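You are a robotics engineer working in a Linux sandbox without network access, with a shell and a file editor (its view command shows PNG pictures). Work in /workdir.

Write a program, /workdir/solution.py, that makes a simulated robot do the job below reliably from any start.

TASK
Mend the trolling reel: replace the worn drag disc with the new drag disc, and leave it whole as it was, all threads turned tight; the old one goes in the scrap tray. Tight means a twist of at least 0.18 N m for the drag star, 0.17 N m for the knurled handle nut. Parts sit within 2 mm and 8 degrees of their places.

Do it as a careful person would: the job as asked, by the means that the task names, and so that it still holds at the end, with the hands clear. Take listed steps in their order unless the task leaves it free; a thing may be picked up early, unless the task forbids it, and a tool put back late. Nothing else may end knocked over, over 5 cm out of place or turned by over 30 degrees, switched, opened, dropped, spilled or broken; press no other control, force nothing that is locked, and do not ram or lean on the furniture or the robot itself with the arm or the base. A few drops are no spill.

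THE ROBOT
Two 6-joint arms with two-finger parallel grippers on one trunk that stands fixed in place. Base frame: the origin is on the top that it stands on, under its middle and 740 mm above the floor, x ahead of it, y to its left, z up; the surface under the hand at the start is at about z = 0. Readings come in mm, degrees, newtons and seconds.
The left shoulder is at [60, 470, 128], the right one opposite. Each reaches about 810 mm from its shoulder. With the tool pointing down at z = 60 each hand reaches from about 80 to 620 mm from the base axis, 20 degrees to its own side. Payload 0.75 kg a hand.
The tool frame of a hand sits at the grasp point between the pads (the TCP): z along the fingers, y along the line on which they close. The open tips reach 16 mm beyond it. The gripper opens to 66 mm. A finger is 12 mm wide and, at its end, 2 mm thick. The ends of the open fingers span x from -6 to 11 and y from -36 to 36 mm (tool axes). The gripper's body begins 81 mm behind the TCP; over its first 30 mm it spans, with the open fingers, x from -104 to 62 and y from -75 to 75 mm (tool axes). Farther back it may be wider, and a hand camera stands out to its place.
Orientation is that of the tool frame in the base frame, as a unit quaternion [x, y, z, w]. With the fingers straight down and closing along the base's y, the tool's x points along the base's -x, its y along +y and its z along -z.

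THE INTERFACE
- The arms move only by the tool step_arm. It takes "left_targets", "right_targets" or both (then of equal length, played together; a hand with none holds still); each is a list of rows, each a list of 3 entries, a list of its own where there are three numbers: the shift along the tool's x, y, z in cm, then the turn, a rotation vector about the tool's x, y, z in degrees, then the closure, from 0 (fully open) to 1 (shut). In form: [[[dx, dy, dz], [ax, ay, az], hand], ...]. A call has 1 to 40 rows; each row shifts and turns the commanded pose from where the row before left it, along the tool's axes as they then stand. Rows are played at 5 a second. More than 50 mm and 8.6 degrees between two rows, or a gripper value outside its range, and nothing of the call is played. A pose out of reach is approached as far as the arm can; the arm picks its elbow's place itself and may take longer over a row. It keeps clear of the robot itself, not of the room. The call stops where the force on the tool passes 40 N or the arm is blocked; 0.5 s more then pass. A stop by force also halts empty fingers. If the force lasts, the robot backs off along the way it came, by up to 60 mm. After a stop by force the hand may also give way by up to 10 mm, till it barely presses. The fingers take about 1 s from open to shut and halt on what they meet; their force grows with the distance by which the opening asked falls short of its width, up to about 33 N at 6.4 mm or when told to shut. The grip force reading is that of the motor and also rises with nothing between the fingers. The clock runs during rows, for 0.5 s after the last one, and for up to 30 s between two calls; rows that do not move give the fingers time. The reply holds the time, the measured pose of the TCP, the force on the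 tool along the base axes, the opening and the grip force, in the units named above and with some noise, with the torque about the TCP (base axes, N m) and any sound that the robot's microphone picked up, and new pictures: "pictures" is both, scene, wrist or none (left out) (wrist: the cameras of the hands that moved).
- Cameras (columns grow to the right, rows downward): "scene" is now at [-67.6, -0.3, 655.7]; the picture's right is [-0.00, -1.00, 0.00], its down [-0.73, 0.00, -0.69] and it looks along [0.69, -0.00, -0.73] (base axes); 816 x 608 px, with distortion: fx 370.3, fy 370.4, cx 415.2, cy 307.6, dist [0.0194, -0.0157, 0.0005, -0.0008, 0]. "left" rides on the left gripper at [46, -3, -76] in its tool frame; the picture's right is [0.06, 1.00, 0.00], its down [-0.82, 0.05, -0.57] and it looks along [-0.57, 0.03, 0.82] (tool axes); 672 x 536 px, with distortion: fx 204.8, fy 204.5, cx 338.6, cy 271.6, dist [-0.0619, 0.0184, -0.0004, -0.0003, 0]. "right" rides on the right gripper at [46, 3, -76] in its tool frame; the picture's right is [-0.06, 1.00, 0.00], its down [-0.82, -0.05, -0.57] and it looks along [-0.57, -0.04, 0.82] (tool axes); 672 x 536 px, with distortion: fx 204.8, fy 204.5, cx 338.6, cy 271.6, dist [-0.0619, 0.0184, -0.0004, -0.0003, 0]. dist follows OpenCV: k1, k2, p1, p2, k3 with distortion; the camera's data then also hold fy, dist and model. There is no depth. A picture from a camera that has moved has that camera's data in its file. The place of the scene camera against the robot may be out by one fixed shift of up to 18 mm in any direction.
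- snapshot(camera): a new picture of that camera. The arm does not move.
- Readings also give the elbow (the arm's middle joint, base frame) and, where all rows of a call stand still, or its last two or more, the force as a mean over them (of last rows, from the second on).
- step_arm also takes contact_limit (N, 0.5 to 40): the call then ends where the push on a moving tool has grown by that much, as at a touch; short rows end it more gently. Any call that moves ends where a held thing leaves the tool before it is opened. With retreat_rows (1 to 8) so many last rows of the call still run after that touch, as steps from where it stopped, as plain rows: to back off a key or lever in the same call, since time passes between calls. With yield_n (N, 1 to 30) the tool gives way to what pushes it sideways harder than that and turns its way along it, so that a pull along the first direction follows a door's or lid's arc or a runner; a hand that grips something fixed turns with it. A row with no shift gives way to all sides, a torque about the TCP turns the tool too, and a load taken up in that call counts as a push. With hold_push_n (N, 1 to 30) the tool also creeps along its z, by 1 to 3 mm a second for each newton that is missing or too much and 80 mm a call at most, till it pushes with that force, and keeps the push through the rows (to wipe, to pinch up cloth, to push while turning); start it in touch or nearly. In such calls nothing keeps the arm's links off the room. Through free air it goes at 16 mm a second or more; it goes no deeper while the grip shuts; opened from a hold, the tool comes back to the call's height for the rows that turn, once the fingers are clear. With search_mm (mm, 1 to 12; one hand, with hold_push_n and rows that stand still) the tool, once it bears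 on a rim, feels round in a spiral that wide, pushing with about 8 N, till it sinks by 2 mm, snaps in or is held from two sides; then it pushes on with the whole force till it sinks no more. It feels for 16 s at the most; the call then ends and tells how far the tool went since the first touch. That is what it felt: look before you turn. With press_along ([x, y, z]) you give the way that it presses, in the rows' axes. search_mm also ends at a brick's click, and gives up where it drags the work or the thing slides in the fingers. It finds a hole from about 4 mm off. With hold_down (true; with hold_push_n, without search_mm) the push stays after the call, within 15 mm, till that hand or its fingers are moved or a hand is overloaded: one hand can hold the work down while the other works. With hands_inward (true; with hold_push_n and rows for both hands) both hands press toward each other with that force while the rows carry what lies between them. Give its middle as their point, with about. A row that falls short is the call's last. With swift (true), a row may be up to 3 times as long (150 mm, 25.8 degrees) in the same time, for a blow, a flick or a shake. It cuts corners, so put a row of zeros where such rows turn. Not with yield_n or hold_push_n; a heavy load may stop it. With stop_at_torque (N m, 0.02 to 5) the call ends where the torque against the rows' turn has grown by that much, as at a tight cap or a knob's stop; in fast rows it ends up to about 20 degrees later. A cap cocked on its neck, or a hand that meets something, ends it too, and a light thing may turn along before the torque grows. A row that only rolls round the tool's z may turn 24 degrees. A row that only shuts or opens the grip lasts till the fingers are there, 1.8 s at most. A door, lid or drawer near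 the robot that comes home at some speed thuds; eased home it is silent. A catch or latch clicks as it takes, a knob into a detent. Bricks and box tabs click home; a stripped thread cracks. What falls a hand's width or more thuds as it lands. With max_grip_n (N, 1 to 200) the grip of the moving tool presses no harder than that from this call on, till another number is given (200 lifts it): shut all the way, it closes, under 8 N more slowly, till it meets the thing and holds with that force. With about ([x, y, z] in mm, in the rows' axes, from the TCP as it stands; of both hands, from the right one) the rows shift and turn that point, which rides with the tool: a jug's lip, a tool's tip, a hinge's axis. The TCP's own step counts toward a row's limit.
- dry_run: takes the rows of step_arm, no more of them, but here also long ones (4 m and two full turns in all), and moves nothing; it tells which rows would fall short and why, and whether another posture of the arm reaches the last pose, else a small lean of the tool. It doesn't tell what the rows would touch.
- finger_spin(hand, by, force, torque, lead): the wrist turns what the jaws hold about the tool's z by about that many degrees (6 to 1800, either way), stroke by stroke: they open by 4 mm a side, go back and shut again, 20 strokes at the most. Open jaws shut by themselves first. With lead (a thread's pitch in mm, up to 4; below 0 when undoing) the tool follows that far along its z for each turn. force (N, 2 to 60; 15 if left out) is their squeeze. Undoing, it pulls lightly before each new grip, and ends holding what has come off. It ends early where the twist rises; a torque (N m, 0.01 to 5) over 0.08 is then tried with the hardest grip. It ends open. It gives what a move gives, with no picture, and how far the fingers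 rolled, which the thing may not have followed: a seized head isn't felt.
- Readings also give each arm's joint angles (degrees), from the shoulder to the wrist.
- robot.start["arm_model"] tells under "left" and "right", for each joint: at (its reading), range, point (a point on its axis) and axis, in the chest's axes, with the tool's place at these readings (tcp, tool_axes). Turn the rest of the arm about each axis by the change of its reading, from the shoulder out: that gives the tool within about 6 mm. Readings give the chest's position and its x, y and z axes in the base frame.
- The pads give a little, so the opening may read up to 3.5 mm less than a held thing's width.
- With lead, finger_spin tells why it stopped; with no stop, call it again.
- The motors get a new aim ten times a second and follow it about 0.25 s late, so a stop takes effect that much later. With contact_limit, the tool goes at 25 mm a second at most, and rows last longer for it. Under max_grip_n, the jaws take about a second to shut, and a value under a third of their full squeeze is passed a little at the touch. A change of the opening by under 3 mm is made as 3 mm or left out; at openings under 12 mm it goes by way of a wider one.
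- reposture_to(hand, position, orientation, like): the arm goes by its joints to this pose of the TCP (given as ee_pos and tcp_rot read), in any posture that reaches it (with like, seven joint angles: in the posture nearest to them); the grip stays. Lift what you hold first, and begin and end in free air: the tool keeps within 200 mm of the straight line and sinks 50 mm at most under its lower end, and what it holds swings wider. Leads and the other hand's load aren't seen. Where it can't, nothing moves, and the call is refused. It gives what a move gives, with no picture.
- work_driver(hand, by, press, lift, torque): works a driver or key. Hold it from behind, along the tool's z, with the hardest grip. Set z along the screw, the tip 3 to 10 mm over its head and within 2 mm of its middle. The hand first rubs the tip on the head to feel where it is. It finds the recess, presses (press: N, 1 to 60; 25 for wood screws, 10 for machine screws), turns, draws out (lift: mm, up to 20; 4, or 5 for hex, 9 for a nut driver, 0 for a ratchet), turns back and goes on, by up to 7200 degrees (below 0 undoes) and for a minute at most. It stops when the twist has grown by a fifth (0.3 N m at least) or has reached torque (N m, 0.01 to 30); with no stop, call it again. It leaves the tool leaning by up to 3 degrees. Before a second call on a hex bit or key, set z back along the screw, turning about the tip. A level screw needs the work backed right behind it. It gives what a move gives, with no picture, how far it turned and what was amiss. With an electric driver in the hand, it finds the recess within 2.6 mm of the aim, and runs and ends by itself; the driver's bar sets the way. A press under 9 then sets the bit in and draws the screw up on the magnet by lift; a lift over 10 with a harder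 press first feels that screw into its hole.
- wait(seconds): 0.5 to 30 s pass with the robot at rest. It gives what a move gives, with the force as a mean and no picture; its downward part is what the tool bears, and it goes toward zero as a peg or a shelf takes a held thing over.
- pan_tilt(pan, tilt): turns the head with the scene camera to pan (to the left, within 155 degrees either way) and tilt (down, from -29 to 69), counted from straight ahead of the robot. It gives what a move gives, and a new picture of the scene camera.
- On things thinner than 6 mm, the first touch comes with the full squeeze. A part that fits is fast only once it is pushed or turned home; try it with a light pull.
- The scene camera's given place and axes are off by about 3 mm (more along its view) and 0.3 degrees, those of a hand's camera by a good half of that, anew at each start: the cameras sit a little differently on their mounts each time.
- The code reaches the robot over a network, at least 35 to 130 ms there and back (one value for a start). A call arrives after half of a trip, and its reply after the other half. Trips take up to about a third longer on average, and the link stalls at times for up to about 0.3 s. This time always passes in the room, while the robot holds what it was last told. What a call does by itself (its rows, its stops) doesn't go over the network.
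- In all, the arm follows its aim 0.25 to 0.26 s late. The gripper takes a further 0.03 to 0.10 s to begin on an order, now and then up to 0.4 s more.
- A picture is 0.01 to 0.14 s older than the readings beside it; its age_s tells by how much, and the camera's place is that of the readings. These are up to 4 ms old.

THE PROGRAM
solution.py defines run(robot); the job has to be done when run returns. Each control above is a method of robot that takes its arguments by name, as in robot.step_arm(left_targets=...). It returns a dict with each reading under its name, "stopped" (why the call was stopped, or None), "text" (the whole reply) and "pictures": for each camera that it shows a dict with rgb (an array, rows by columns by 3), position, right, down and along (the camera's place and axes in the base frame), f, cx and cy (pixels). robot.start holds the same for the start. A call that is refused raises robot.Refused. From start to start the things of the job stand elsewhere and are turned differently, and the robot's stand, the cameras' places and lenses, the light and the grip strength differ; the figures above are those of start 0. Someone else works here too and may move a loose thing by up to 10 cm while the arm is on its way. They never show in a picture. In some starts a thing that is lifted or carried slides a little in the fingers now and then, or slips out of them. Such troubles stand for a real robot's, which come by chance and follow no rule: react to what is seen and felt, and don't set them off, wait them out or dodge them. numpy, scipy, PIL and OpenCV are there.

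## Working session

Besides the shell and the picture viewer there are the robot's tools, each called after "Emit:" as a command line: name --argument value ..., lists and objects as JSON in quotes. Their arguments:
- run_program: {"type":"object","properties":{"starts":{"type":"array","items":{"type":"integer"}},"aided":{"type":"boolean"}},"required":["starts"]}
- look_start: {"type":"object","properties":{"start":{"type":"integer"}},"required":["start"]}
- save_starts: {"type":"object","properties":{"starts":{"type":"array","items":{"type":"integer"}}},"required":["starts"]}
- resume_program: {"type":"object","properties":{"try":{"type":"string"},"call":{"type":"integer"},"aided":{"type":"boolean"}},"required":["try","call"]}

Start 0 reads:
time: 0.0
left_ee_pos: [299.6, 292.8, 323.9]
left_tcp_rot: [0.001, 1.0, 0.006, -0.007]
left_wrist_force: [-1.2, 0.5, 0.6]
left_moment: [0.02, 0.0, -0.03]
left_gripper_width: 66.0
left_finger_force: 0.2
left_joint angles: [36.5, -8.3, 0.0, 80.8, 0.0, 108.6, 36.4]
left_elbow: [72.9, 461.0, 432.7]
right_ee_pos: [300.5, -469.7, 324.1]
right_tcp_rot: [-0.004, 1.0, 0.0, -0.008]
right_wrist_force: [0.0, -0.3, 0.8]
right_moment: [0.0, 0.03, -0.01]
right_gripper_width: 66.0
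right_finger_force: 0.1
right_joint angles: [0.1, -19.0, 0.0, 91.0, 0.0, 109.0, -0.4]
right_elbow: [18.0, -470.0, 430.8]
chest position: [0.2, -0.1, 128.1]
chest axes: [[1.0, 0.0, 0.0], [0.0, 1.0, 0.0], [0.0, 0.0, 1.0]]
head pan, tilt: [-0.2, 46.6]
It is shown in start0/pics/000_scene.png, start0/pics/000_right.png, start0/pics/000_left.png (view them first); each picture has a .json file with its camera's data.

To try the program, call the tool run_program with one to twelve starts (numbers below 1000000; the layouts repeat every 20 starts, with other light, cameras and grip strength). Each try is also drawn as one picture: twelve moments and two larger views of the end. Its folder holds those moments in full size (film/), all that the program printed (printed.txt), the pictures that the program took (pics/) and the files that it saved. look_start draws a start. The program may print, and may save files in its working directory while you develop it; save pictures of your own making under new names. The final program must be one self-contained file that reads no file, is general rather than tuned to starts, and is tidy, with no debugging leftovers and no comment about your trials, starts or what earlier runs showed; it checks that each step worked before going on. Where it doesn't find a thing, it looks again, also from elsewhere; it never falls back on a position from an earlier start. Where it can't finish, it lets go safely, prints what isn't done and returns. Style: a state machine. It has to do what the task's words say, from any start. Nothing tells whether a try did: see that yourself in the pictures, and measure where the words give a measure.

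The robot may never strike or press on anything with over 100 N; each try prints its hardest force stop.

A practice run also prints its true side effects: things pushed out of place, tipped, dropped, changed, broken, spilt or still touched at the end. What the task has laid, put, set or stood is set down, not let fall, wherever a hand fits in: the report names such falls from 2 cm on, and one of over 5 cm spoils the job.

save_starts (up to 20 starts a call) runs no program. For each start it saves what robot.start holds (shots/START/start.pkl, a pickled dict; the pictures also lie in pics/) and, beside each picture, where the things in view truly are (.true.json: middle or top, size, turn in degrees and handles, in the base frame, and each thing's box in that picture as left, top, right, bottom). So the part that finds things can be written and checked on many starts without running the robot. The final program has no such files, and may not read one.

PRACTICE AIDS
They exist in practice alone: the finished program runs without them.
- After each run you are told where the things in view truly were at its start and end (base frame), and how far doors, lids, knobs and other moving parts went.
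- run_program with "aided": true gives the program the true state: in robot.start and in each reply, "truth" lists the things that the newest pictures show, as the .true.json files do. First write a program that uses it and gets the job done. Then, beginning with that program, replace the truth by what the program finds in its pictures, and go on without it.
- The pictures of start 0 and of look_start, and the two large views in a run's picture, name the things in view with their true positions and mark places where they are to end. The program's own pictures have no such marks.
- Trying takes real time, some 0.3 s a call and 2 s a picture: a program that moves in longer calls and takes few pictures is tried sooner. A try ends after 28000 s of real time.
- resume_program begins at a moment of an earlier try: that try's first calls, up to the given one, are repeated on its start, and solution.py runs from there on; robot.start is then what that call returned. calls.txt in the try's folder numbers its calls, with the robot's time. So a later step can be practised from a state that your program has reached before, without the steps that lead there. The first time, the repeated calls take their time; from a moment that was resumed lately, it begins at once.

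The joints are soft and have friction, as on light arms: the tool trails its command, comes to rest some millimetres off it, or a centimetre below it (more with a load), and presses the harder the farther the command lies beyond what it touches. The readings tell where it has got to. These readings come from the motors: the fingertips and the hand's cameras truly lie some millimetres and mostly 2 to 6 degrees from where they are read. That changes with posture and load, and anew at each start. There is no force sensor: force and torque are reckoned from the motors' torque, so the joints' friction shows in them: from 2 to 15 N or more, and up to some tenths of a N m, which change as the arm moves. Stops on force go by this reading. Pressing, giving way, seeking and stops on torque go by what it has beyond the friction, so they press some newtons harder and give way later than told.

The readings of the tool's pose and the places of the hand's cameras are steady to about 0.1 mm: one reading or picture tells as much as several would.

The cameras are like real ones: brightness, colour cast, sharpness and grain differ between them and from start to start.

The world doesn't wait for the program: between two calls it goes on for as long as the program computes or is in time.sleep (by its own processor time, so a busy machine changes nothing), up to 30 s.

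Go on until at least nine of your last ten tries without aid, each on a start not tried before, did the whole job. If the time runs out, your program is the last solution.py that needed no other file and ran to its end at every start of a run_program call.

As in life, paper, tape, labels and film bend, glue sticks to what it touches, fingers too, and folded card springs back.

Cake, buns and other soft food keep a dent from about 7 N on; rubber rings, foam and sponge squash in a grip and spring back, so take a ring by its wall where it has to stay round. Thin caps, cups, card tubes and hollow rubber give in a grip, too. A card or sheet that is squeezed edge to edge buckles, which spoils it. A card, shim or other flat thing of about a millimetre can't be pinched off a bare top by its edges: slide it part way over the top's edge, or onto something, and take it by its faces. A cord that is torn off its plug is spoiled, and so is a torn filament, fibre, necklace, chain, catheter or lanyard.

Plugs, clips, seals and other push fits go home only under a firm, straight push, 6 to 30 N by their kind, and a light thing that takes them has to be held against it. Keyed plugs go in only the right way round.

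```bash
cd /workdir; ls -laR . | head -50; cat start0/pics/*.json; nproc; free -g; python3 -c "import sys; print(sys.version)"; pip list 2>/dev/null
```

```text
.:
total 16
drwxr-xr-x  4 agent agent 4096 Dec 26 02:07 .
drwxr-xr-x 22 root  root  4096 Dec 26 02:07 ..
drwxr-xr-x  2 agent agent 4096 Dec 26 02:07 pics
drwxr-xr-x  3 agent agent 4096 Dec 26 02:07 start0

./pics:
total 8
drwxr-xr-x 2 agent agent 4096 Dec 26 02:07 .
drwxr-xr-x 4 agent agent 4096 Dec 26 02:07 ..

./start0:
total 12
drwxr-xr-x 3 agent agent 4096 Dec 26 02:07 .
drwxr-xr-x 4 agent agent 4096 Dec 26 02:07 ..
drwxr-xr-x 2 agent agent 4096 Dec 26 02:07 pics

./start0/pics:
total 1548
drwxr-xr-x 2 agent agent   4096 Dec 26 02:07 .
drwxr-xr-x 3 agent agent   4096 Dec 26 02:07 ..
-rw-r--r-- 1 agent agent    274 Jan  1  1970 000_left.json
-rw-r--r-- 1 agent agent 528218 Jan  1  1970 000_left.png
-rw-r--r-- 1 agent agent    278 Jan  1  1970 000_right.json
-rw-r--r-- 1 agent agent 454844 Jan  1  1970 000_right.png
-rw-r--r-- 1 agent agent    270 Jan  1  1970 000_scene.json
-rw-r--r-- 1 agent agent 574572 Jan  1  1970 000_scene.png
{"position": [254.5, 289.8, 399.6], "right": [-0.0589, 0.9982, 0.0125], "down": [0.8248, 0.0416, 0.5638], "along": [0.5623, 0.0434, -0.8258], "f": 204.8, "cx": 338.6, "cy": 271.6, "fy": 204.5, "dist": [-0.0619, 0.0184, -0.0004, -0.0003, 0], "model": "radial", "age_s": 0.04}{"position": [256.1, -469.0, 401.3], "right": [0.0527, 0.9986, -0.0014], "down": [0.8258, -0.0427, 0.5624], "along": [0.5615, -0.0308, -0.8269], "f": 204.8, "cx": 338.6, "cy": 271.6, "fy": 204.5, "dist": [-0.0619, 0.0184, -0.0004, -0.0003, 0], "model": "radial", "age_s": 0.052}{"position": [-67.6, -0.3, 655.7], "right": [-0.0035, -1.0, 0.0], "down": [-0.7264, 0.0025, -0.6873], "along": [0.6873, -0.0024, -0.7264],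 "f": 370.3, "cx": 415.2, "cy": 307.6, "fy": 370.4, "dist": [0.0194, -0.0157, 0.0005, -0.0008, 0], "model": "radial", "age_s": 0.03}2
               total        used        free      shared  buff/cache   available
Mem:               3           0           3           0           0           3
Swap:              0           0           0
3.13.15 (main, Aug  5 2026, 12:25:43) [GCC 15.3.0]
```

View /workdir/start0/pics/000_scene.png

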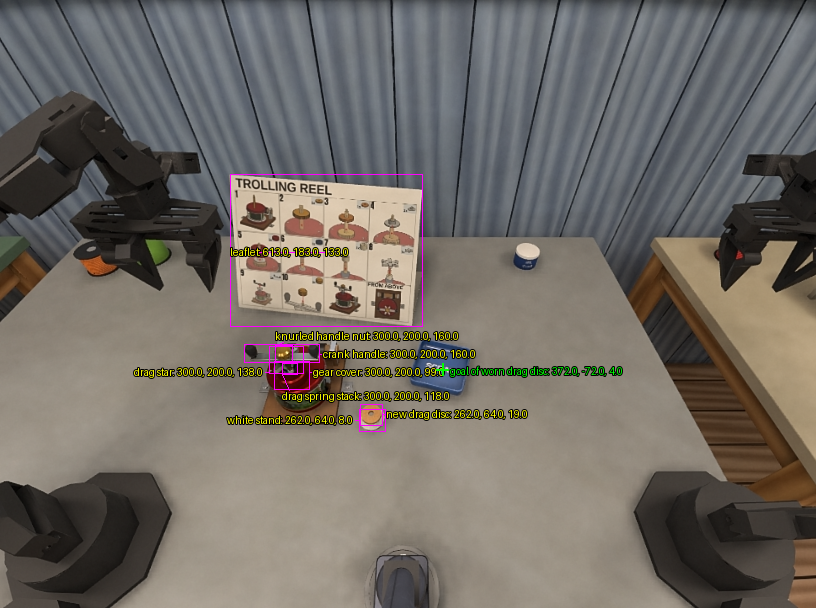

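View /workdir/start0/pics/000_left.png

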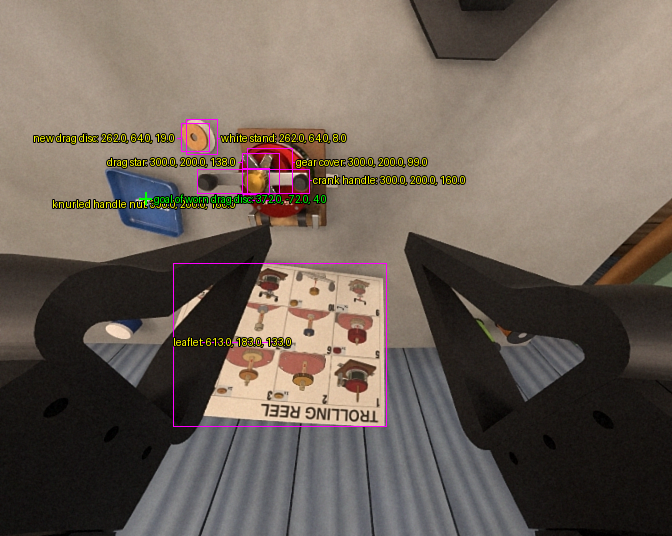

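View /workdir/start0/pics/000_right.png

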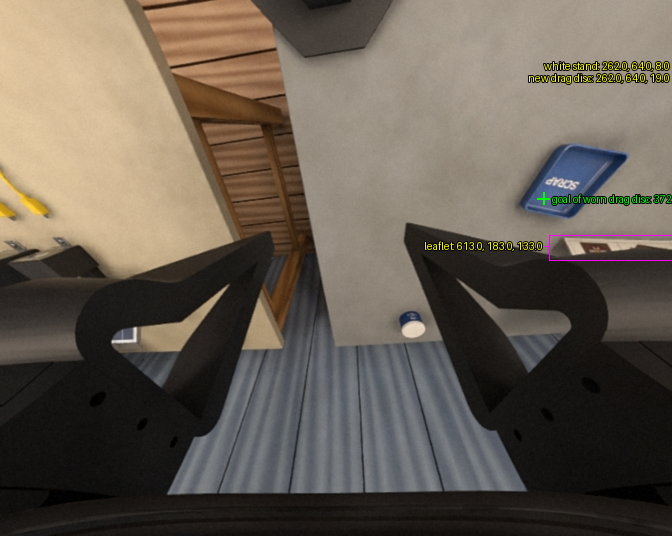

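Emit:
save_starts --starts '[0,1,2,3,4,5,6,7,8,9,10,11,12,13,14,15,16,17,18,19]'

```text
shots/0: start.pkl, pics/000_scene.true.json, pics/000_right.true.json, pics/000_left.true.json
shots/1: start.pkl, pics/000_scene.true.json, pics/000_right.true.json, pics/000_left.true.json
shots/2: start.pkl, pics/000_scene.true.json, pics/000_right.true.json, pics/000_left.true.json
shots/3: start.pkl, pics/000_scene.true.json, pics/000_right.true.json, pics/000_left.true.json
shots/4: start.pkl, pics/000_scene.true.json, pics/000_right.true.json, pics/000_left.true.json
shots/5: start.pkl, pics/000_scene.true.json, pics/000_right.true.json, pics/000_left.true.json
shots/6: start.pkl, pics/000_scene.true.json, pics/000_right.true.json, pics/000_left.true.json
shots/7: start.pkl, pics/000_scene.true.json, pics/000_right.true.json, pics/000_left.true.json
shots/8: start.pkl, pics/000_scene.true.json, pics/000_right.true.json, pics/000_left.true.json
shots/9: start.pkl, pics/000_scene.true.json, pics/000_right.true.json, pics/000_left.true.json
shots/10: start.pkl, pics/000_scene.true.json, pics/000_right.true.json, pics/000_left.true.json
shots/11: start.pkl, pics/000_scene.true.json, pics/000_right.true.json, pics/000_left.true.json
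shots/12: start.pkl, pics/000_scene.true.json, pics/000_right.true.json, pics/000_left.true.json
shots/13: start.pkl, pics/000_scene.true.json, pics/000_right.true.json, pics/000_left.true.json
shots/14: start.pkl, pics/000_scene.true.json, pics/000_right.true.json, pics/000_left.true.json
shots/15: start.pkl, pics/000_scene.true.json, pics/000_right.true.json, pics/000_left.true.json
shots/16: start.pkl, pics/000_scene.true.json, pics/000_right.true.json, pics/000_left.true.json
shots/17: start.pkl, pics/000_scene.true.json, pics/000_right.true.json, pics/000_left.true.json
shots/18: start.pkl, pics/000_scene.true.json, pics/000_right.true.json, pics/000_left.true.json
shots/19: start.pkl, pics/000_scene.true.json, pics/000_right.true.json, pics/000_left.true.json
```

```bash
cd /workdir; ls shots shots/0 shots/0/pics; cat shots/0/pics/*scene.true.json; python3 -c "
import numpy, scipy, cv2, PIL; print(numpy.__version__, scipy.__version__, cv2.__version__, PIL.__version__)
import pickle
d=pickle.load(open('shots/0/start.pkl','rb'))
for k,v in d.items():
    if k!='pictures': print(k, v)
print({k:{kk:(vv if kk!='rgb' else vv.shape) for kk,vv in v.items()} for k,v in d['pictures'].items()})
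"; python3 -c "import matplotlib" ; which gcc g++ cc
```

```text
shots:
0
1
10
11
12
13
14
15
16
17
18
19
2
3
4
5
6
7
8
9

shots/0:
pics
start.pkl

shots/0/pics:
000_left.json
000_left.png
000_left.true.json
000_right.json
000_right.png
000_right.true.json
000_scene.json
000_scene.png
000_scene.true.json
{"time_s": 0.0, "things": [{"name": "new drag disc", "centre": [262.0, 64.0, 19.0], "size": [38.0, 36.0, 6.0], "yaw": -88.0, "tilt": 0, "foot_top_z": [16.0, 22.0], "box": [360, 404, 382, 425]}, {"name": "drag spring stack", "centre": [300.0, 200.0, 118.0], "size": [24.0, 23.0, 8.0], "yaw": -90.0, "tilt": 0, "foot_top_z": [114.0, 122.0], "box": [282, 363, 297, 374]}, {"name": "crank handle", "centre": [300.0, 200.0, 160.0], "size": [120.0, 19.0, 30.0], "yaw": -90.0, "tilt": 0, "foot_top_z": [145.0, 175.0], "box": [244, 344, 319, 362]}, {"name": "gear cover", "centre": [300.0, 200.0, 99.0], "size": [54.0, 53.0, 22.0], "yaw": -90.0, "tilt": 0, "foot_top_z": [88.0, 110.0], "box": [274, 361, 309, 389]}, {"name": "drag star", "centre": [300.0, 200.0, 138.0], "size": [57.0, 50.0, 9.0], "yaw": -90.0, "tilt": 0, "foot_top_z": [134.0, 143.0], "box": [269, 346, 303, 373]}, {"name": "knurled handle nut", "centre": [300.0, 200.0, 160.0], "size": [25.0, 25.0, 16.0], "yaw": -90.0, "tilt": 0, "foot_top_z": [152.0, 168.0], "box": [275, 345, 292, 361]}, {"name": "scrap tray", "top": [372.0, -72.0, 4.0], "size": [98.0, 98.0], "yaw": -106.0}, {"name": "white stand", "centre": [262.0, 64.0, 8.0], "size": [48.0, 48.0, 16.0], "yaw": -88.0, "tilt": 0, "foot_top_z": [0.0, 16.0], "box": [359, 409, 385, 431]}, {"name": "leaflet", "centre": [613.0, 183.0, 133.0], "size": [420.0, 193.0, 265.0], "yaw": -98.0, "tilt": 0, "foot_top_z": [0.0, 265.0], "box": [230, 174, 422, 326]}]}2.3.5 1.16.1 4.12.0 12.3.0
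stopped None
text time: 0.0
left_ee_pos: [299.6, 292.8, 323.9]
left_tcp_rot: [0.001, 1.0, 0.006, -0.007]
left_wrist_force: [-1.2, 0.5, 0.6]
left_moment: [0.02, 0.0, -0.03]
left_gripper_width: 66.0
left_finger_force: 0.2
left_joint angles: [36.5, -8.3, 0.0, 80.8, 0.0, 108.6, 36.4]
left_elbow: [72.9, 461.0, 432.7]
right_ee_pos: [300.5, -469.7, 324.1]
right_tcp_rot: [-0.004, 1.0, 0.0, -0.008]
right_wrist_force: [0.0, -0.3, 0.8]
right_moment: [0.0, 0.03, -0.01]
right_gripper_width: 66.0
right_finger_force: 0.1
right_joint angles: [0.1, -19.0, 0.0, 91.0, 0.0, 109.0, -0.4]
right_elbow: [18.0, -470.0, 430.8]
chest position: [0.2, -0.1, 128.1]
chest axes: [[1.0, 0.0, 0.0], [0.0, 1.0, 0.0], [0.0, 0.0, 1.0]]
head pan, tilt: [-0.2, 46.6]
time 0.0
left_ee_pos [299.6, 292.8, 323.9]
left_tcp_rot [0.001, 1.0, 0.006, -0.007]
left_wrist_force [-1.2, 0.5, 0.6]
left_moment [0.02, 0.0, -0.03]
left_gripper_width 66.0
left_finger_force 0.2
left_joint angles [36.5, -8.3, 0.0, 80.8, 0.0, 108.6, 36.4]
left_elbow [72.9, 461.0, 432.7]
right_ee_pos [300.5, -469.7, 324.1]
right_tcp_rot [-0.004, 1.0, 0.0, -0.008]
right_wrist_force [0.0, -0.3, 0.8]
right_moment [0.0, 0.03, -0.01]
right_gripper_width 66.0
right_finger_force 0.1
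right_joint angles [0.1, -19.0, 0.0, 91.0, 0.0, 109.0, -0.4]
right_elbow [18.0, -470.0, 430.8]
chest position [0.2, -0.1, 128.1]
chest axes [[1.0, 0.0, 0.0], [0.0, 1.0, 0.0], [0.0, 0.0, 1.0]]
head pan, tilt [-0.2, 46.6]
arm_model {'left': {'at': [36.49, -8.26, 0.0, 80.75, -0.01, 108.63, 36.38], 'range': [[-175.0, 175.0], [-104.0, 70.0], [0.0, 0.0], [2.0, 178.0], [-175.0, 175.0], [-105.0, 126.0], [-175.0, 175.0]], 'point': [[60.0, 470.0, -48.0], [60.0, 470.0, 0.0], [60.0, 470.0, 0.0], [72.7, 460.6, 305.5], [226.1, 347.2, 365.7], [302.7, 290.5, 395.8], [301.1, 291.7, 291.0]], 'axis': [[0.0, 0.0, -1.0], [0.5947, 0.804, 0.0], [0.0, 0.0, 0.0], [0.5947, 0.804, 0.0], [-0.7667, 0.5671, -0.3009], [0.5946, 0.804, 0.0002], [0.0155, -0.0118, 0.9998]], 'slides': [False, False, False, False, False, False, False], 'tcp': [299.7, 292.8, 196.0], 'tool_axes': [[-0.9999, 0.001, 0.0147], [0.0012, 0.9999, 0.0118], [-0.0147, 0.0118, -0.9998]]}, 'right': {'at': [0.08, -19.03, 0.0, 91.0, -0.04, 108.98, -0.37], 'range': [[-175.0, 175.0], [-104.0, 70.0], [0.0, 0.0], [2.0, 178.0], [-175.0, 175.0], [-105.0, 126.0], [-175.0, 175.0]], 'point': [[60.0, -470.0, -48.0], [60.0, -470.0, 0.0], [60.0, -470.0, 0.0], [18.5, -470.1, 303.1], [208.7, -469.8, 365.0], [303.8, -469.7, 395.9], [302.0, -469.7, 291.2]], 'axis': [[0.0, 0.0, 1.0], [-0.0013, 1.0, 0.0], [0.0, 0.0, 0.0], [-0.0013, 1.0, 0.0], [0.9509, 0.0013, 0.3095], [-0.0011, 1.0, -0.0007], [-0.0166, -0.0007, -0.9999]], 'slides': [False, False, False, False, False, False, False], 'tcp': [300.5, -469.8, 196.2], 'tool_axes': [[-0.9999, -0.0068, 0.0158], [-0.0068, 1.0, -0.0006], [-0.0158, -0.0007, -0.9999]]}}
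{'scene': {'position': array([-6.760e+01, -3.000e-01,  6.557e+02]), 'right': array([-0.0035, -1.    ,  0.    ]), 'down': array([-0.7264,  0.0025, -0.6873]), 'along': array([ 0.6873, -0.0024, -0.7264]), 'f': 370.3, 'cx': 415.2, 'cy': 307.6, 'fy': 370.4, 'dist': array([ 0.0194, -0.0157,  0.0005, -0.0008,  0.    ]), 'model': 'radial', 'age_s': 0.03, 'rgb': (608, 816, 3)}, 'right': {'position': array([ 256.1, -469. ,  401.3]), 'right': array([ 0.0527,  0.9986, -0.0014]), 'down': array([ 0.8258, -0.0427,  0.5624]), 'along': array([ 0.5615, -0.0308, -0.8269]), 'f': 204.8, 'cx': 338.6, 'cy': 271.6, 'fy': 204.5, 'dist': array([-0.0619,  0.0184, -0.0004, -0.0003,  0.    ]), 'model': 'radial', 'age_s': 0.052, 'rgb': (536, 672, 3)}, 'left': {'position': array([254.5, 289.8, 399.6]), 'right': array([-0.0589,  0.9982,  0.0125]), 'down': array([0.8248, 0.0416, 0.5638]), 'along': array([ 0.5623,  0.0434, -0.8258]), 'f': 204.8, 'cx': 338.6, 'cy': 271.6, 'fy': 204.5, 'dist': array([-0.0619,  0.0184, -0.0004, -0.0003,  0.    ]), 'model': 'radial', 'age_s': 0.04, 'rgb': (536, 672, 3)}}Traceback (most recent call last):
  File "<string>", line 1, in <module>
    import matplotlib
ModuleNotFoundError: No module named 'matplotlib'
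which: no gcc in (/usr/local/sbin:/usr/local/bin:/usr/sbin:/usr/bin:/sbin:/bin)
which: no g++ in (/usr/local/sbin:/usr/local/bin:/usr/sbin:/usr/bin:/sbin:/bin)
which: no cc in (/usr/local/sbin:/usr/local/bin:/usr/sbin:/usr/bin:/sbin:/bin)
```

```bash
cd /workdir; python3 -c "
import json,pickle,numpy as np,cv2
ims=[]
for s in range(20):
    d=pickle.load(open(f'shots/{s}/start.pkl','rb'))
    t={}
    for c in ['scene','left','right']:
        for th in json.load(open(f'shots/{s}/pics/000_{c}.true.json'))['things']: t[th['name']]=th
    print('==',s,d['left_ee_pos'],d['right_ee_pos'],d['head pan, tilt'],d['pictures']['scene']['position'])
    for k,v in sorted(t.items()): print('   ',k,v.get('centre',v.get('top')),v['size'],v['yaw'],v.get('foot_top_z'))
    ims.append(d['pictures']['scene']['rgb'][:,:,::-1])
import os
os.makedirs('v',exist_ok=True)
for k in range(5):
    cv2.imwrite(f'v/m{k}.png',np.vstack([np.hstack(ims[4*k:4*k+2]),np.hstack(ims[4*k+2:4*k+4])]))
" > v_layouts.txt; head -70 v_layouts.txt; grep -E "==|knurled|new drag|scrap|leaflet" v_layouts.txt | cut -c1-110 | tail -70
```

```text
== 0 [299.6, 292.8, 323.9] [300.5, -469.7, 324.1] [-0.2, 46.6] [-6.760e+01 -3.000e-01  6.557e+02]
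    crank handle [300.0, 200.0, 160.0] [120.0, 19.0, 30.0] -90.0 [145.0, 175.0]
    drag spring stack [300.0, 200.0, 118.0] [24.0, 23.0, 8.0] -90.0 [114.0, 122.0]
    drag star [300.0, 200.0, 138.0] [57.0, 50.0, 9.0] -90.0 [134.0, 143.0]
    gear cover [300.0, 200.0, 99.0] [54.0, 53.0, 22.0] -90.0 [88.0, 110.0]
    knurled handle nut [300.0, 200.0, 160.0] [25.0, 25.0, 16.0] -90.0 [152.0, 168.0]
    leaflet [613.0, 183.0, 133.0] [420.0, 193.0, 265.0] -98.0 [0.0, 265.0]
    new drag disc [262.0, 64.0, 19.0] [38.0, 36.0, 6.0] -88.0 [16.0, 22.0]
    scrap tray [372.0, -72.0, 4.0] [98.0, 98.0] -106.0 None
    white stand [262.0, 64.0, 8.0] [48.0, 48.0, 16.0] -88.0 [0.0, 16.0]
== 1 [261.0, 125.7, 323.3] [308.6, -172.7, 323.5] [-24.8, 50.4] [-80.  -36.9 649.8]
    crank handle [250.0, 50.0, 160.0] [120.0, 19.0, 30.0] -90.0 [145.0, 175.0]
    drag spring stack [250.0, 50.0, 118.0] [24.0, 23.0, 8.0] -90.0 [114.0, 122.0]
    drag star [250.0, 50.0, 138.0] [57.0, 50.0, 9.0] -90.0 [134.0, 143.0]
    gear cover [250.0, 50.0, 99.0] [54.0, 53.0, 22.0] -90.0 [88.0, 110.0]
    knurled handle nut [250.0, 50.0, 160.0] [25.0, 25.0, 16.0] -90.0 [152.0, 168.0]
    leaflet [593.0, 63.0, 133.0] [420.0, 193.0, 265.0] -107.0 [0.0, 265.0]
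    new drag disc [205.0, -83.0, 19.0] [38.0, 36.0, 6.0] -85.0 [16.0, 22.0]
    scrap tray [196.0, -238.0, 11.0] [110.0, 110.0, 22.0] -97.0 [0.0, 22.0]
    white stand [205.0, -83.0, 8.0] [48.0, 48.0, 16.0] -85.0 [0.0, 16.0]
== 2 [322.3, 326.2, 324.3] [300.3, -470.1, 324.4] [3.2, 55.9] [-78.9   4.6 641.6]
    crank handle [200.0, 100.0, 160.0] [120.0, 19.0, 30.0] -90.0 [145.0, 175.0]
    drag spring stack [200.0, 100.0, 118.0] [24.0, 23.0, 8.0] -90.0 [114.0, 122.0]
    drag star [200.0, 100.0, 138.0] [57.0, 50.0, 9.0] -90.0 [134.0, 143.0]
    gear cover [200.0, 100.0, 99.0] [54.0, 53.0, 22.0] -90.0 [88.0, 110.0]
    knurled handle nut [200.0, 100.0, 160.0] [25.0, 25.0, 16.0] -90.0 [152.0, 168.0]
    leaflet [568.0, 118.0, 133.0] [420.0, 193.0, 265.0] -106.0 [0.0, 265.0]
    new drag disc [161.0, -95.0, 19.0] [38.0, 36.0, 6.0] -74.0 [16.0, 22.0]
    reel grease tub [620.0, -420.0, 23.0] [60.0, 58.0, 45.0] -90.0 [0.0, 45.0]
    scrap tray [328.0, -52.0, 4.0] [98.0, 98.0] -64.0 None
    spacer sleeve [200.0, 100.0, 128.0] [18.0, 17.0, 12.0] -90.0 [122.0, 134.0]
== 3 [304.0, 288.6, 324.6] [300.2, -469.8, 324.0] [-7.4, 55.6] [-79.1 -10.4 642. ]
    crank handle [300.0, 200.0, 160.0] [120.0, 19.0, 30.0] -90.0 [145.0, 175.0]
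    drag spring stack [300.0, 200.0, 118.0] [24.0, 23.0, 8.0] -90.0 [114.0, 122.0]
    drag star [300.0, 200.0, 138.0] [57.0, 50.0, 9.0] -90.0 [134.0, 143.0]
    gear cover [300.0, 200.0, 99.0] [54.0, 53.0, 22.0] -90.0 [88.0, 110.0]
    knurled handle nut [300.0, 200.0, 160.0] [25.0, 25.0, 16.0] -90.0 [152.0, 168.0]
    leaflet [561.0, 134.0, 133.0] [420.0, 193.0, 265.0] -99.0 [0.0, 265.0]
    new drag disc [231.0, 86.0, 19.0] [38.0, 36.0, 6.0] -90.0 [16.0, 22.0]
    scrap tray [318.0, -80.0, 4.0] [98.0, 98.0] -115.0 None
    white stand [231.0, 86.0, 8.0] [48.0, 48.0, 16.0] -90.0 [0.0, 16.0]
== 4 [280.3, 216.8, 323.3] [300.2, -470.1, 323.9] [16.9, 61.5] [-89.7  21.4 634. ]
    crank handle [300.0, 150.0, 160.0] [120.0, 19.0, 30.0] -90.0 [145.0, 175.0]
    drag spring stack [300.0, 150.0, 118.0] [24.0, 23.0, 8.0] -90.0 [114.0, 122.0]
    drag star [300.0, 150.0, 138.0] [57.0, 50.0, 9.0] -90.0 [134.0, 143.0]
    gear cover [300.0, 150.0, 99.0] [54.0, 53.0, 22.0] -90.0 [88.0, 110.0]
    knurled handle nut [300.0, 150.0, 160.0] [25.0, 25.0, 16.0] -90.0 [152.0, 168.0]
    leaflet [535.0, 182.0, 133.0] [420.0, 193.0, 265.0] -90.0 [0.0, 265.0]
    new drag disc [356.0, -13.0, 19.0] [38.0, 36.0, 6.0] -66.0 [16.0, 22.0]
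    scrap tray [367.0, -166.0, 11.0] [110.0, 110.0, 22.0] -61.0 [0.0, 22.0]
    white stand [356.0, -13.0, 8.0] [48.0, 48.0, 16.0] -66.0 [0.0, 16.0]
== 5 [302.0, 185.2, 323.7] [300.1, -470.1, 324.1] [2.0, 57.3] [-80.7   2.8 639.7]
    crank handle [250.0, 100.0, 160.0] [120.0, 19.0, 30.0] -90.0 [145.0, 175.0]
    drag spring stack [250.0, 100.0, 118.0] [24.0, 23.0, 8.0] -90.0 [114.0, 122.0]
    drag star [250.0, 100.0, 138.0] [57.0, 50.0, 9.0] -90.0 [134.0, 143.0]
    gear cover [250.0, 100.0, 99.0] [54.0, 53.0, 22.0] -90.0 [88.0, 110.0]
    knurled handle nut [250.0, 100.0, 160.0] [25.0, 25.0, 16.0] -90.0 [152.0, 168.0]
    leaflet [514.0, 129.0, 133.0] [420.0, 193.0, 265.0] -81.0 [0.0, 265.0]
    new drag disc [327.0, -55.0, 19.0] [38.0, 36.0, 6.0] -87.0 [16.0, 22.0]
    scrap tray [248.0, -180.0, 11.0] [110.0, 110.0, 22.0] -109.0 [0.0, 22.0]
    white stand [327.0, -55.0, 8.0] [48.0, 48.0, 16.0] -87.0 [0.0, 16.0]
== 6 [313.6, 278.0, 324.5] [300.5, -470.0, 323.9] [1.7, 60.9] [-85.6   2.1 634.8]
    crank handle [300.0, 150.0, 160.0] [120.0, 19.0, 30.0] -90.0 [145.0, 175.0]
    drag spring stack [300.0, 150.0, 118.0] [24.0, 23.0, 8.0] -90.0 [114.0, 122.0]
    drag star [300.0, 150.0, 138.0] [57.0, 50.0, 9.0] -90.0 [134.0, 143.0]
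    gear cover [300.0, 150.0, 99.0] [54.0, 53.0, 22.0] -90.0 [88.0, 110.0]
    knurled handle nut [300.0, 150.0, 160.0] [25.0, 25.0, 16.0] -90.0 [152.0, 168.0]
    leaflet [609.0, 182.0, 133.0] [420.0, 193.0, 265.0] -84.0 [0.0, 265.0]
    new drag disc [270.0, -13.0, 19.0] [38.0, 36.0, 6.0] -78.0 [16.0, 22.0]
    scrap tray [236.0, -127.0, 4.0] [98.0, 98.0] -106.0 None
    scrap tray [248.0, -180.0, 11.0] [110.0, 110.0, 22.0] -109.0 [0.0, 22.0]
== 6 [313.6, 278.0, 324.5] [300.5, -470.0, 323.9] [1.7, 60.9] [-85.6   2.1 634.8]
    knurled handle nut [300.0, 150.0, 160.0] [25.0, 25.0, 16.0] -90.0 [152.0, 168.0]
    leaflet [609.0, 182.0, 133.0] [420.0, 193.0, 265.0] -84.0 [0.0, 265.0]
    new drag disc [270.0, -13.0, 19.0] [38.0, 36.0, 6.0] -78.0 [16.0, 22.0]
    scrap tray [236.0, -127.0, 4.0] [98.0, 98.0] -106.0 None
== 7 [273.1, 317.8, 324.6] [300.2, -469.4, 323.8] [-3.1, 65.0] [-91.8  -3.6 629.6]
    knurled handle nut [300.0, 200.0, 160.0] [25.0, 25.0, 16.0] -90.0 [152.0, 168.0]
    leaflet [637.0, 228.0, 133.0] [420.0, 193.0, 265.0] -75.0 [0.0, 265.0]
    new drag disc [366.0, 26.0, 19.0] [38.0, 36.0, 6.0] -116.0 [16.0, 22.0]
    scrap tray [417.0, -96.0, 4.0] [98.0, 98.0] -61.0 None
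== 8 [308.7, 283.1, 324.4] [300.1, -470.8, 324.1] [13.4, 62.2] [-89.5  16.8 633.1]
    knurled handle nut [300.0, 150.0, 160.0] [25.0, 25.0, 16.0] -90.0 [152.0, 168.0]
    leaflet [579.0, 279.0, 133.0] [420.0, 193.0, 265.0] -84.0 [0.0, 265.0]
    new drag disc [228.0, -31.0, 19.0] [38.0, 36.0, 6.0] -102.0 [16.0, 22.0]
    scrap tray [390.0, -96.0, 4.0] [98.0, 98.0] -71.0 None
== 9 [277.7, 221.4, 323.6] [300.2, -469.7, 324.2] [-7.0, 62.4] [-88.4  -8.9 632.8]
    knurled handle nut [300.0, 150.0, 160.0] [25.0, 25.0, 16.0] -90.0 [152.0, 168.0]
    new drag disc [264.0, -45.0, 19.0] [38.0, 36.0, 6.0] -76.0 [16.0, 22.0]
    scrap tray [294.0, -149.0, 4.0] [98.0, 98.0] -90.0 None
== 10 [290.3, 202.7, 323.7] [300.4, -469.6, 324.5] [-0.6, 53.5] [-75.7  -0.9 645. ]
    knurled handle nut [300.0, 150.0, 160.0] [25.0, 25.0, 16.0] -90.0 [152.0, 168.0]
    leaflet [657.0, 202.0, 133.0] [420.0, 193.0, 265.0] -74.0 [0.0, 265.0]
    new drag disc [325.0, -32.0, 19.0] [38.0, 36.0, 6.0] -87.0 [16.0, 22.0]
    scrap tray [305.0, -153.0, 4.0] [98.0, 98.0] -109.0 None
== 11 [281.2, 216.1, 324.2] [300.5, -471.3, 324.0] [-6.8, 53.5] [-76.2 -10.  645. ]
    knurled handle nut [250.0, 100.0, 160.0] [25.0, 25.0, 16.0] -90.0 [152.0, 168.0]
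    leaflet [562.0, 67.0, 133.0] [420.0, 193.0, 265.0] -102.0 [0.0, 265.0]
    new drag disc [187.0, -70.0, 19.0] [38.0, 36.0, 6.0] -57.0 [16.0, 22.0]
    scrap tray [334.0, -64.0, 11.0] [110.0, 110.0, 22.0] -72.0 [0.0, 22.0]
== 12 [306.9, 284.6, 324.1] [300.0, -470.3, 324.1] [-6.0, 67.7] [-96.3  -6.7 626.5]
    knurled handle nut [300.0, 150.0, 160.0] [25.0, 25.0, 16.0] -90.0 [152.0, 168.0]
    leaflet [640.0, 124.0, 133.0] [420.0, 193.0, 265.0] -100.0 [0.0, 265.0]
    new drag disc [229.0, -9.0, 19.0] [38.0, 36.0, 6.0] -113.0 [16.0, 22.0]
    scrap tray [383.0, -155.0, 4.0] [98.0, 98.0] -74.0 None
== 13 [311.1, 280.9, 323.8] [300.4, -470.3, 324.0] [-9.3, 44.0] [-66.2 -15.4 659.9]
    knurled handle nut [300.0, 150.0, 160.0] [25.0, 25.0, 16.0] -90.0 [152.0, 168.0]
    leaflet [622.0, 260.0, 133.0] [420.0, 193.0, 265.0] -108.0 [0.0, 265.0]
    new drag disc [312.0, -38.0, 19.0] [38.0, 36.0, 6.0] -116.0 [16.0, 22.0]
    scrap tray [354.0, -161.0, 11.0] [110.0, 110.0, 22.0] -114.0 [0.0, 22.0]
== 14 [299.1, 189.6, 323.6] [300.3, -469.9, 324.4] [4.8, 52.7] [-75.    7.1 646.3]
    knurled handle nut [300.0, 100.0, 160.0] [25.0, 25.0, 16.0] -90.0 [152.0, 168.0]
    leaflet [618.0, 112.0, 133.0] [420.0, 193.0, 265.0] -89.0 [0.0, 265.0]
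    new drag disc [254.0, -93.0, 19.0] [38.0, 36.0, 6.0] -99.0 [16.0, 22.0]
    scrap tray [392.0, -78.0, 11.0] [110.0, 110.0, 22.0] -82.0 [0.0, 22.0]
== 15 [308.0, 284.9, 324.2] [300.3, -470.5, 324.2] [-2.7, 67.2] [-95.1  -3.2 627.2]
    knurled handle nut [300.0, 150.0, 160.0] [25.0, 25.0, 16.0] -90.0 [152.0, 168.0]
    leaflet [586.0, 225.0, 133.0] [420.0, 193.0, 265.0] -73.0 [0.0, 265.0]
    new drag disc [277.0, 30.0, 19.0] [38.0, 36.0, 6.0] -72.0 [16.0, 22.0]
    scrap tray [406.0, -125.0, 4.0] [98.0, 98.0] -115.0 None
== 16 [306.6, 285.8, 324.4] [300.4, -469.2, 323.9] [1.1, 57.8] [-81.3   1.6 639. ]
    knurled handle nut [250.0, 150.0, 160.0] [25.0, 25.0, 16.0] -90.0 [152.0, 168.0]
    leaflet [558.0, 119.0, 133.0] [420.0, 193.0, 265.0] -85.0 [0.0, 265.0]
    new drag disc [335.0, -20.0, 19.0] [38.0, 36.0, 6.0] -120.0 [16.0, 22.0]
    scrap tray [331.0, -164.0, 11.0] [110.0, 110.0, 22.0] -94.0 [0.0, 22.0]
== 17 [294.5, 197.7, 323.3] [300.4, -469.3, 323.8] [-12.3, 68.8] [-99.  -13.3 625.4]
    knurled handle nut [250.0, 100.0, 160.0] [25.0, 25.0, 16.0] -90.0 [152.0, 168.0]
    leaflet [588.0, 163.0, 133.0] [420.0, 193.0, 265.0] -91.0 [0.0, 265.0]
    new drag disc [231.0, -84.0, 19.0] [38.0, 36.0, 6.0] -57.0 [16.0, 22.0]
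    scrap tray [348.0, -133.0, 4.0] [98.0, 98.0] -76.0 None
== 18 [288.7, 206.5, 323.6] [300.1, -470.3, 324.3] [-0.9, 51.7] [-73.4  -1.4 647.8]
    knurled handle nut [300.0, 100.0, 160.0] [25.0, 25.0, 16.0] -90.0 [152.0, 168.0]
    leaflet [635.0, 95.0, 133.0] [420.0, 193.0, 265.0] -110.0 [0.0, 265.0]
    new drag disc [278.0, -32.0, 19.0] [38.0, 36.0, 6.0] -102.0 [16.0, 22.0]
    scrap tray [388.0, -68.0, 11.0] [110.0, 110.0, 22.0] 97.0 [0.0, 22.0]
== 19 [267.8, 109.3, 323.3] [258.9, -127.6, 323.0] [-23.9, 52.8] [-82.1 -34.6 646.1]
    knurled handle nut [300.0, 50.0, 160.0] [25.0, 25.0, 16.0] -90.0 [152.0, 168.0]
    leaflet [615.0, -48.0, 133.0] [420.0, 193.0, 265.0] -87.0 [0.0, 265.0]
    new drag disc [244.0, -148.0, 19.0] [38.0, 36.0, 6.0] -88.0 [16.0, 22.0]
    scrap tray [324.0, -261.0, 11.0] [110.0, 110.0, 22.0] -114.0 [0.0, 22.0]
```

View /workdir/v/m0.png

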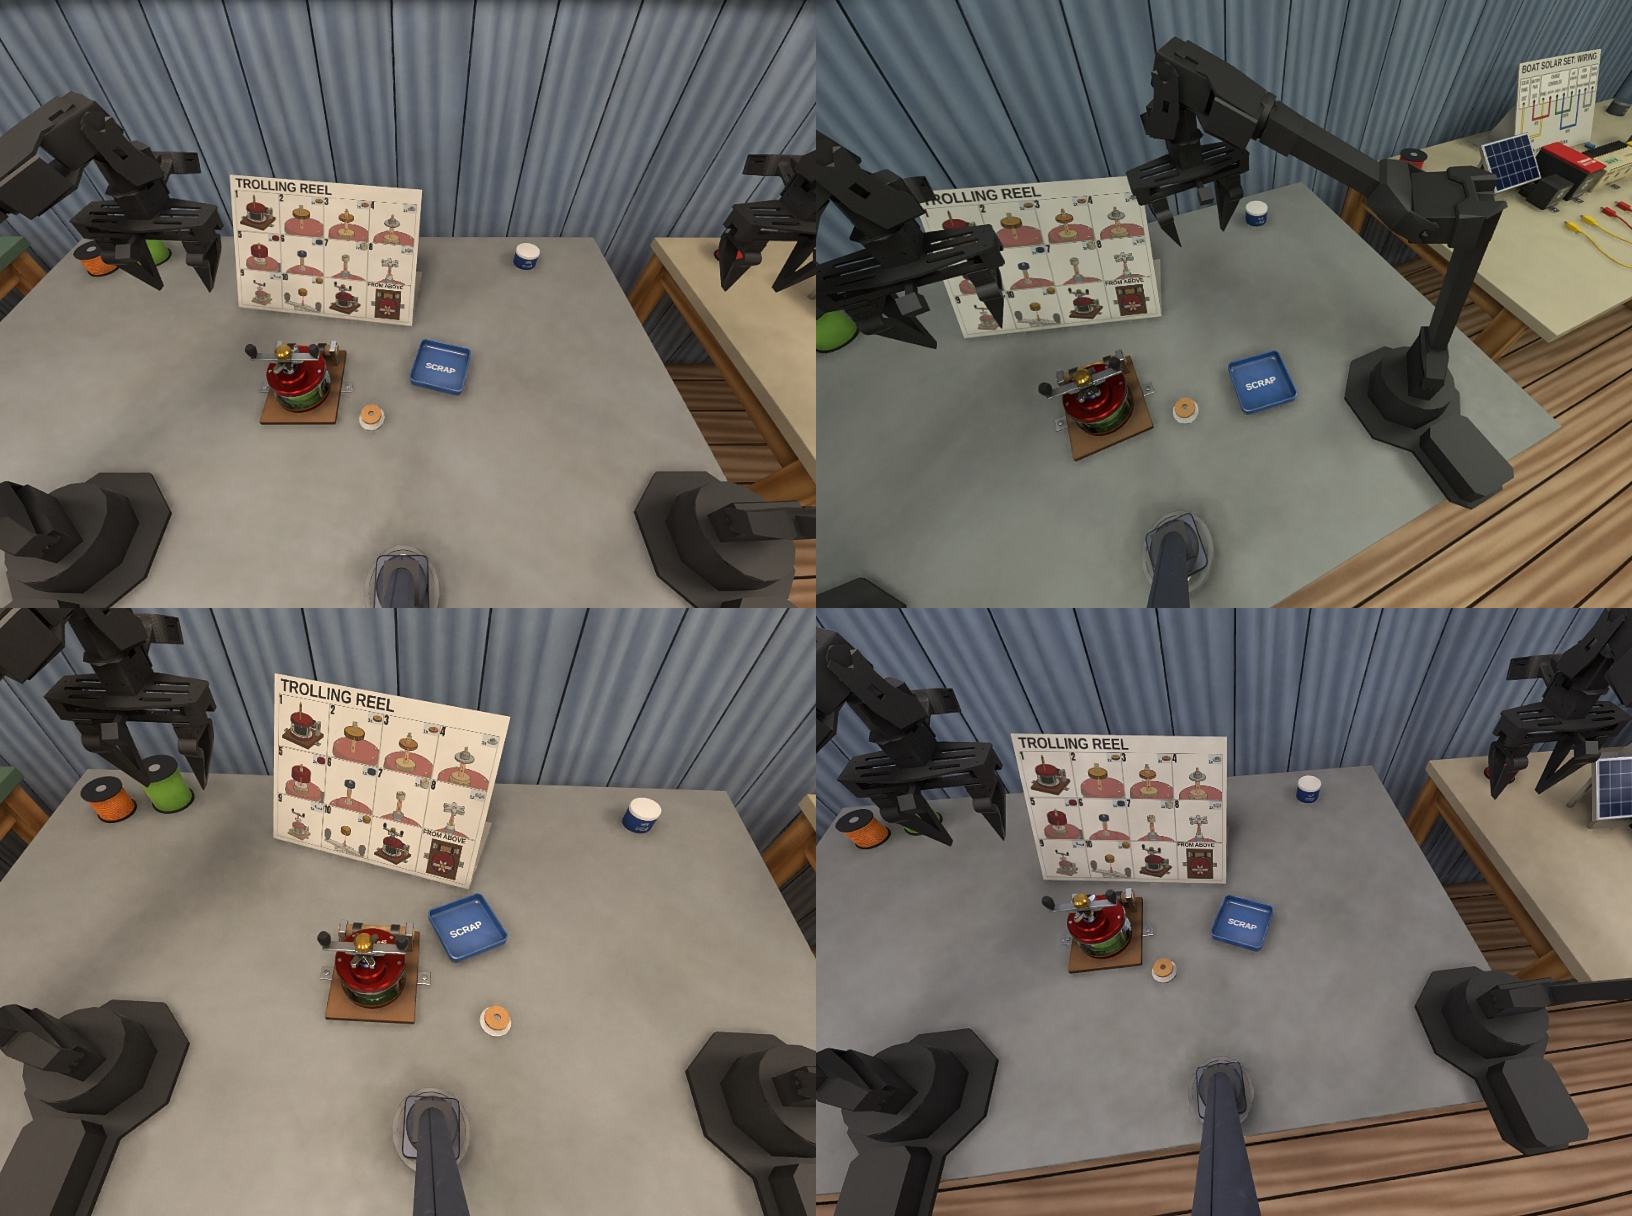

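```bash
cd /workdir; cat > base.py <<'EOF'
import numpy as np, cv2, pickle, time
from scipy.spatial.transform import Rotation as Rot
np.set_printoptions(precision=2, suppress=True, linewidth=200)
DOWN = np.array([[-1., 0, 0], [0, 1, 0], [0, 0, -1]])
def rz(a): return Rot.from_euler('z', a, degrees=True).as_matrix()
def ry(a): return Rot.from_euler('y', a, degrees=True).as_matrix()
def rx(a): return Rot.from_euler('x', a, degrees=True).as_matrix()
class Arm:
    def __init__(s, robot, side):
        s.robot, s.side = robot, side
        s.take(robot.start)
        s.cp, s.cR = s.p.copy(), s.R.copy()
        s.grip = 0.
        s.log = []
    def take(s, r):
        s.r = r
        s.p = np.array(r[s.side + '_ee_pos'], float)
        s.R = Rot.from_quat(r[s.side + '_tcp_rot']).as_matrix()
        s.f = np.array(r[s.side + '_wrist_force']); s.m = np.array(r[s.side + '_moment'])
        s.w = r[s.side + '_gripper_width']; s.q = np.array(r[s.side + '_joint angles'])
    def rows(s, p, R, step=30., ang=8., grip=None):
        if grip is not None: s.grip = grip
        rv = Rot.from_matrix(s.cR.T @ R).as_rotvec()
        n = int(max(1, np.ceil(np.linalg.norm(p - s.cp) / step), np.ceil(np.degrees(np.linalg.norm(rv)) / ang)))
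        d = (p - s.cp) / n
        out = []
        for i in range(n):
            Ri = s.cR @ Rot.from_rotvec(rv * i / n).as_matrix()
            out.append([(Ri.T @ d / 10).tolist(), np.degrees(rv / n).tolist(), s.grip])
        s.cp, s.cR = np.array(p, float), R.copy()
        return out
    def step(s, rows, **k):
        r = s.robot.step_arm(**{s.side + '_targets': rows}, **k)
        s.take(r); s.log.append(r)
        return r
    def go(s, p, R=None, step=30., ang=8., grip=None, still=0, **k):
        if R is None: R = s.cR
        rows = s.rows(np.array(p, float), R, step, ang, grip) + [[[0, 0, 0], [0, 0, 0], s.grip]] * still
        while len(rows) > 40:
            s.step(rows[:40]); rows = rows[40:]
        r = s.step(rows, **k)
        s.show()
        return r
    def show(s, tag=''):
        print(tag, 't', s.r['time'], 'cmd', s.cp, 'got', s.p, 'd', s.p - s.cp, 'rot', np.degrees(Rot.from_matrix(s.R @ s.cR.T).as_rotvec()), 'f', s.f, 'm', s.m, 'w', s.w, 'q', s.q, s.r['stopped'])
EOF
cat > e1.py <<'EOF'
def run(robot):
    a = Arm(robot, 'left')
    T = {t['name']: t for t in robot.start['truth']} if isinstance(robot.start['truth'], list) else robot.start['truth']
    print(robot.start['truth'])
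    L = np.array([613., 183, 133])
    n = rz(-8) @ np.array([1., 0, 0]); u = rz(-8) @ np.array([0., 1, 0])
    R = rz(-8) @ ry(-40) @ DOWN
    for dy, z, back in [(130, 230, 70), (0, 230, 70), (-130, 230, 70), (-130, 130, 110), (0, 130, 110), (130, 130, 110)]:
        r = a.go(L - n * back + u * dy + [0, 0, z - 133], R, still=2, pictures='wrist')
    print(r['text'])
    a.go([450, 320, 260], DOWN)
    for p, R in [([300, 200, 260], DOWN), ([300, 200, 200], DOWN), ([330, 200, 220], ry(25) @ DOWN), ([250, 200, 230], DOWN), ([230, 200, 200], ry(-30) @ DOWN), ([220, 200, 130], ry(-30) @ DOWN), ([220, 200, 230], DOWN), ([262, 64, 200], DOWN), ([262, 64, 80], DOWN), ([262, 64, 45], DOWN)]:
        r = a.go(p, R, still=2, pictures='wrist')
    a.go([262, 64, 250], DOWN)
    pickle.dump(a.log, open('log.pkl', 'wb'))
EOF
cat base.py e1.py > solution.py
```

```text
(no output)
```

Emit:
run_program --starts '[0]' --aided true

```text
start 0: the program ran to its end; ended at 34 s after 18 calls; force stops 0; side effects: none; picture: runs/002_start0/film.png
truly, at the start (base frame, mm): new drag disc middle [262.0, 64.0, 19.0], turned -88.0 degrees; drag spring stack middle [300.0, 200.0, 118.0], turned -90.0 degrees; crank handle middle [300.0, 200.0, 160.0], turned -90.0 degrees; gear cover middle [300.0, 200.0, 99.0], turned -90.0 degrees; drag star middle [300.0, 200.0, 138.0], turned -90.0 degrees; knurled handle nut middle [300.0, 200.0, 160.0], turned -90.0 degrees; scrap tray top [372.0, -72.0, 4.0], turned -106.0 degrees; white stand middle [262.0, 64.0, 8.0], turned -88.0 degrees; leaflet middle [613.0, 183.0, 133.0], turned -98.0 degrees
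truly, at the end (base frame, mm): new drag disc middle [262.0, 64.0, 19.0], turned -88.0 degrees; drag spring stack middle [300.0, 200.0, 118.0], turned -90.0 degrees; crank handle middle [300.0, 200.0, 160.0], turned -90.0 degrees; gear cover middle [300.0, 200.0, 99.0], turned -90.0 degrees; drag star middle [300.0, 200.0, 138.0], turned -90.0 degrees; knurled handle nut middle [300.0, 200.0, 160.0], turned -90.0 degrees; scrap tray top [372.0, -72.0, 4.0], turned -106.0 degrees; white stand middle [262.0, 64.0, 8.0], turned -88.0 degrees; scrap tray middle [372.0, -72.0, 11.0], turned -106.0 degrees; leaflet middle [613.0, 183.0, 133.0], turned -98.0 degrees
ght_elbow: [18.0, -470.0, 430.8]
left joints allow a turn about the tool's z of: [200.0, -150.0]
chest position: [0.2, -0.1, 128.1]
chest axes: [[1.0, 0.0, 0.0], [0.0, 1.0, 0.0], [0.0, 0.0, 1.0]]
head pan, tilt: [-0.2, 46.6]
 t 14.5 cmd [450. 320. 260.] got [448.5 321.  257.6] d [-1.5  1.  -2.4] rot [ 0.    0.11 -0.34] f [-10.3   3.6  -6.1] m [ 0.09 -0.02 -0.07] w 66.0 q [21.  12.   0.  68.8  0.  99.4 20.6] None
 t 16.9 cmd [300. 200. 260.] got [303.4 198.7 256.8] d [ 3.4 -1.3 -3.2] rot [0.46 0.46 0.  ] f [ 8.7 -7.5  4.8] m [ 0.06  0.11 -0.13] w 66.0 q [48.1  1.6  0.  82.6  0.  96.4 48. ] None
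 t 18.3 cmd [300. 200. 200.] got [303.2 199.  199.4] d [ 3.2 -1.  -0.6] rot [0.34 0.23 0.  ] f [ 6.6 -5.4  3.4] m [ 0.03  0.19 -0.09] w 66.0 q [48.1  1.3  0.  93.9  0.  85.1 48.1] None
 t 20.1 cmd [330. 200. 220.] got [329.1 200.6 219.5] d [-0.9  0.6 -0.5] rot [0.19 0.07 0.31] f [-11.2   7.9  -5.4] m [ 0.05 -0.18  0.18] w 66.0 q [ 37.3  17.    0.   72.4  15.9 110.3  40.5] None
 t 21.9 cmd [250. 200. 230.] got [251.9 198.2 227.5] d [ 1.9 -1.8 -2.5] rot [0.34 0.23 0.  ] f [ 6.  -7.3  4.1] m [ 0.05  0.16 -0.11] w 66.0 q [54.7 -4.7  0.  95.6  0.  89.7 54.6] None
 t 23.7 cmd [230. 200. 200.] got [231.3 198.7 198.4] d [ 1.3 -1.3 -1.6] rot [0.8  0.09 0.1 ] f [ 2.9 -9.2  2.3] m [ 0.16  0.13 -0.03] w 66.0 q [ 75.3 -13.2   0.  115.2 -30.5  73.1  83. ] None
 t 24.6 cmd [220. 200. 130.] got [225.7 199.4 163. ] d [ 5.7 -0.6 33. ] rot [-0.31 -0.16  0.27] f [ 2.  -0.2  4.4] m [ 0.12  0.15 -0.02] w 66.0 q [ 76.5 -12.2   0.  121.4 -32.1  66.7  88.7] None
 t 26.4 cmd [220. 200. 230.] got [222.7 202.2 257.6] d [ 2.7  2.2 27.6] rot [ 0.34 -0.34  0.  ] f [-4.8  7.1 -6.8] m [-0.08 -0.14  0.11] w 66.0 q [59.  -8.5  0.  93.9 -0.4 94.7 58.9] None
 t 28.4 cmd [262.  64. 200.] got [267.7  66.3 228.1] d [ 5.7  2.3 28.1] rot [ 0.57 -0.23 -0.11] f [-6.5 13.1 -6.5] m [-0.05 -0.09 -0.12] w 66.0 q [63.  19.9  0.  62.8 -0.4 97.8 62.7] None
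 t 30.2 cmd [262.  64.  80.] got [269.4  63.3 112.2] d [ 7.4 -0.7 32.2] rot [-0.11 -0.57 -0.23] f [ 1.  -1.2  4.5] m [ 0.11  0.02 -0.08] w 66.0 q [63.  21.5  0.  82.6 -0.4 75.6 62.9] None
 t 31.6 cmd [262.  64.  45.] got [269.5  63.3  77.5] d [ 7.5 -0.7 32.5] rot [-0.11 -0.57 -0.23] f [ 0.2 -1.5  4.3] m [ 0.16  0.03 -0.11] w 66.0 q [63.  23.5  0.  86.5 -0.4 69.7 62.9] None
 t 33.6 cmd [262.  64. 250.] got [268.2  65.1 277.2] d [ 6.2  1.1 27.2] rot [ 0.46 -0.23  0.  ] f [-6.3 14.  -8.6] m [-0.01 -0.04 -0.03] w 66.0 q [ 63.   23.1   0.   48.2  -0.4 109.1  62.8] None
```

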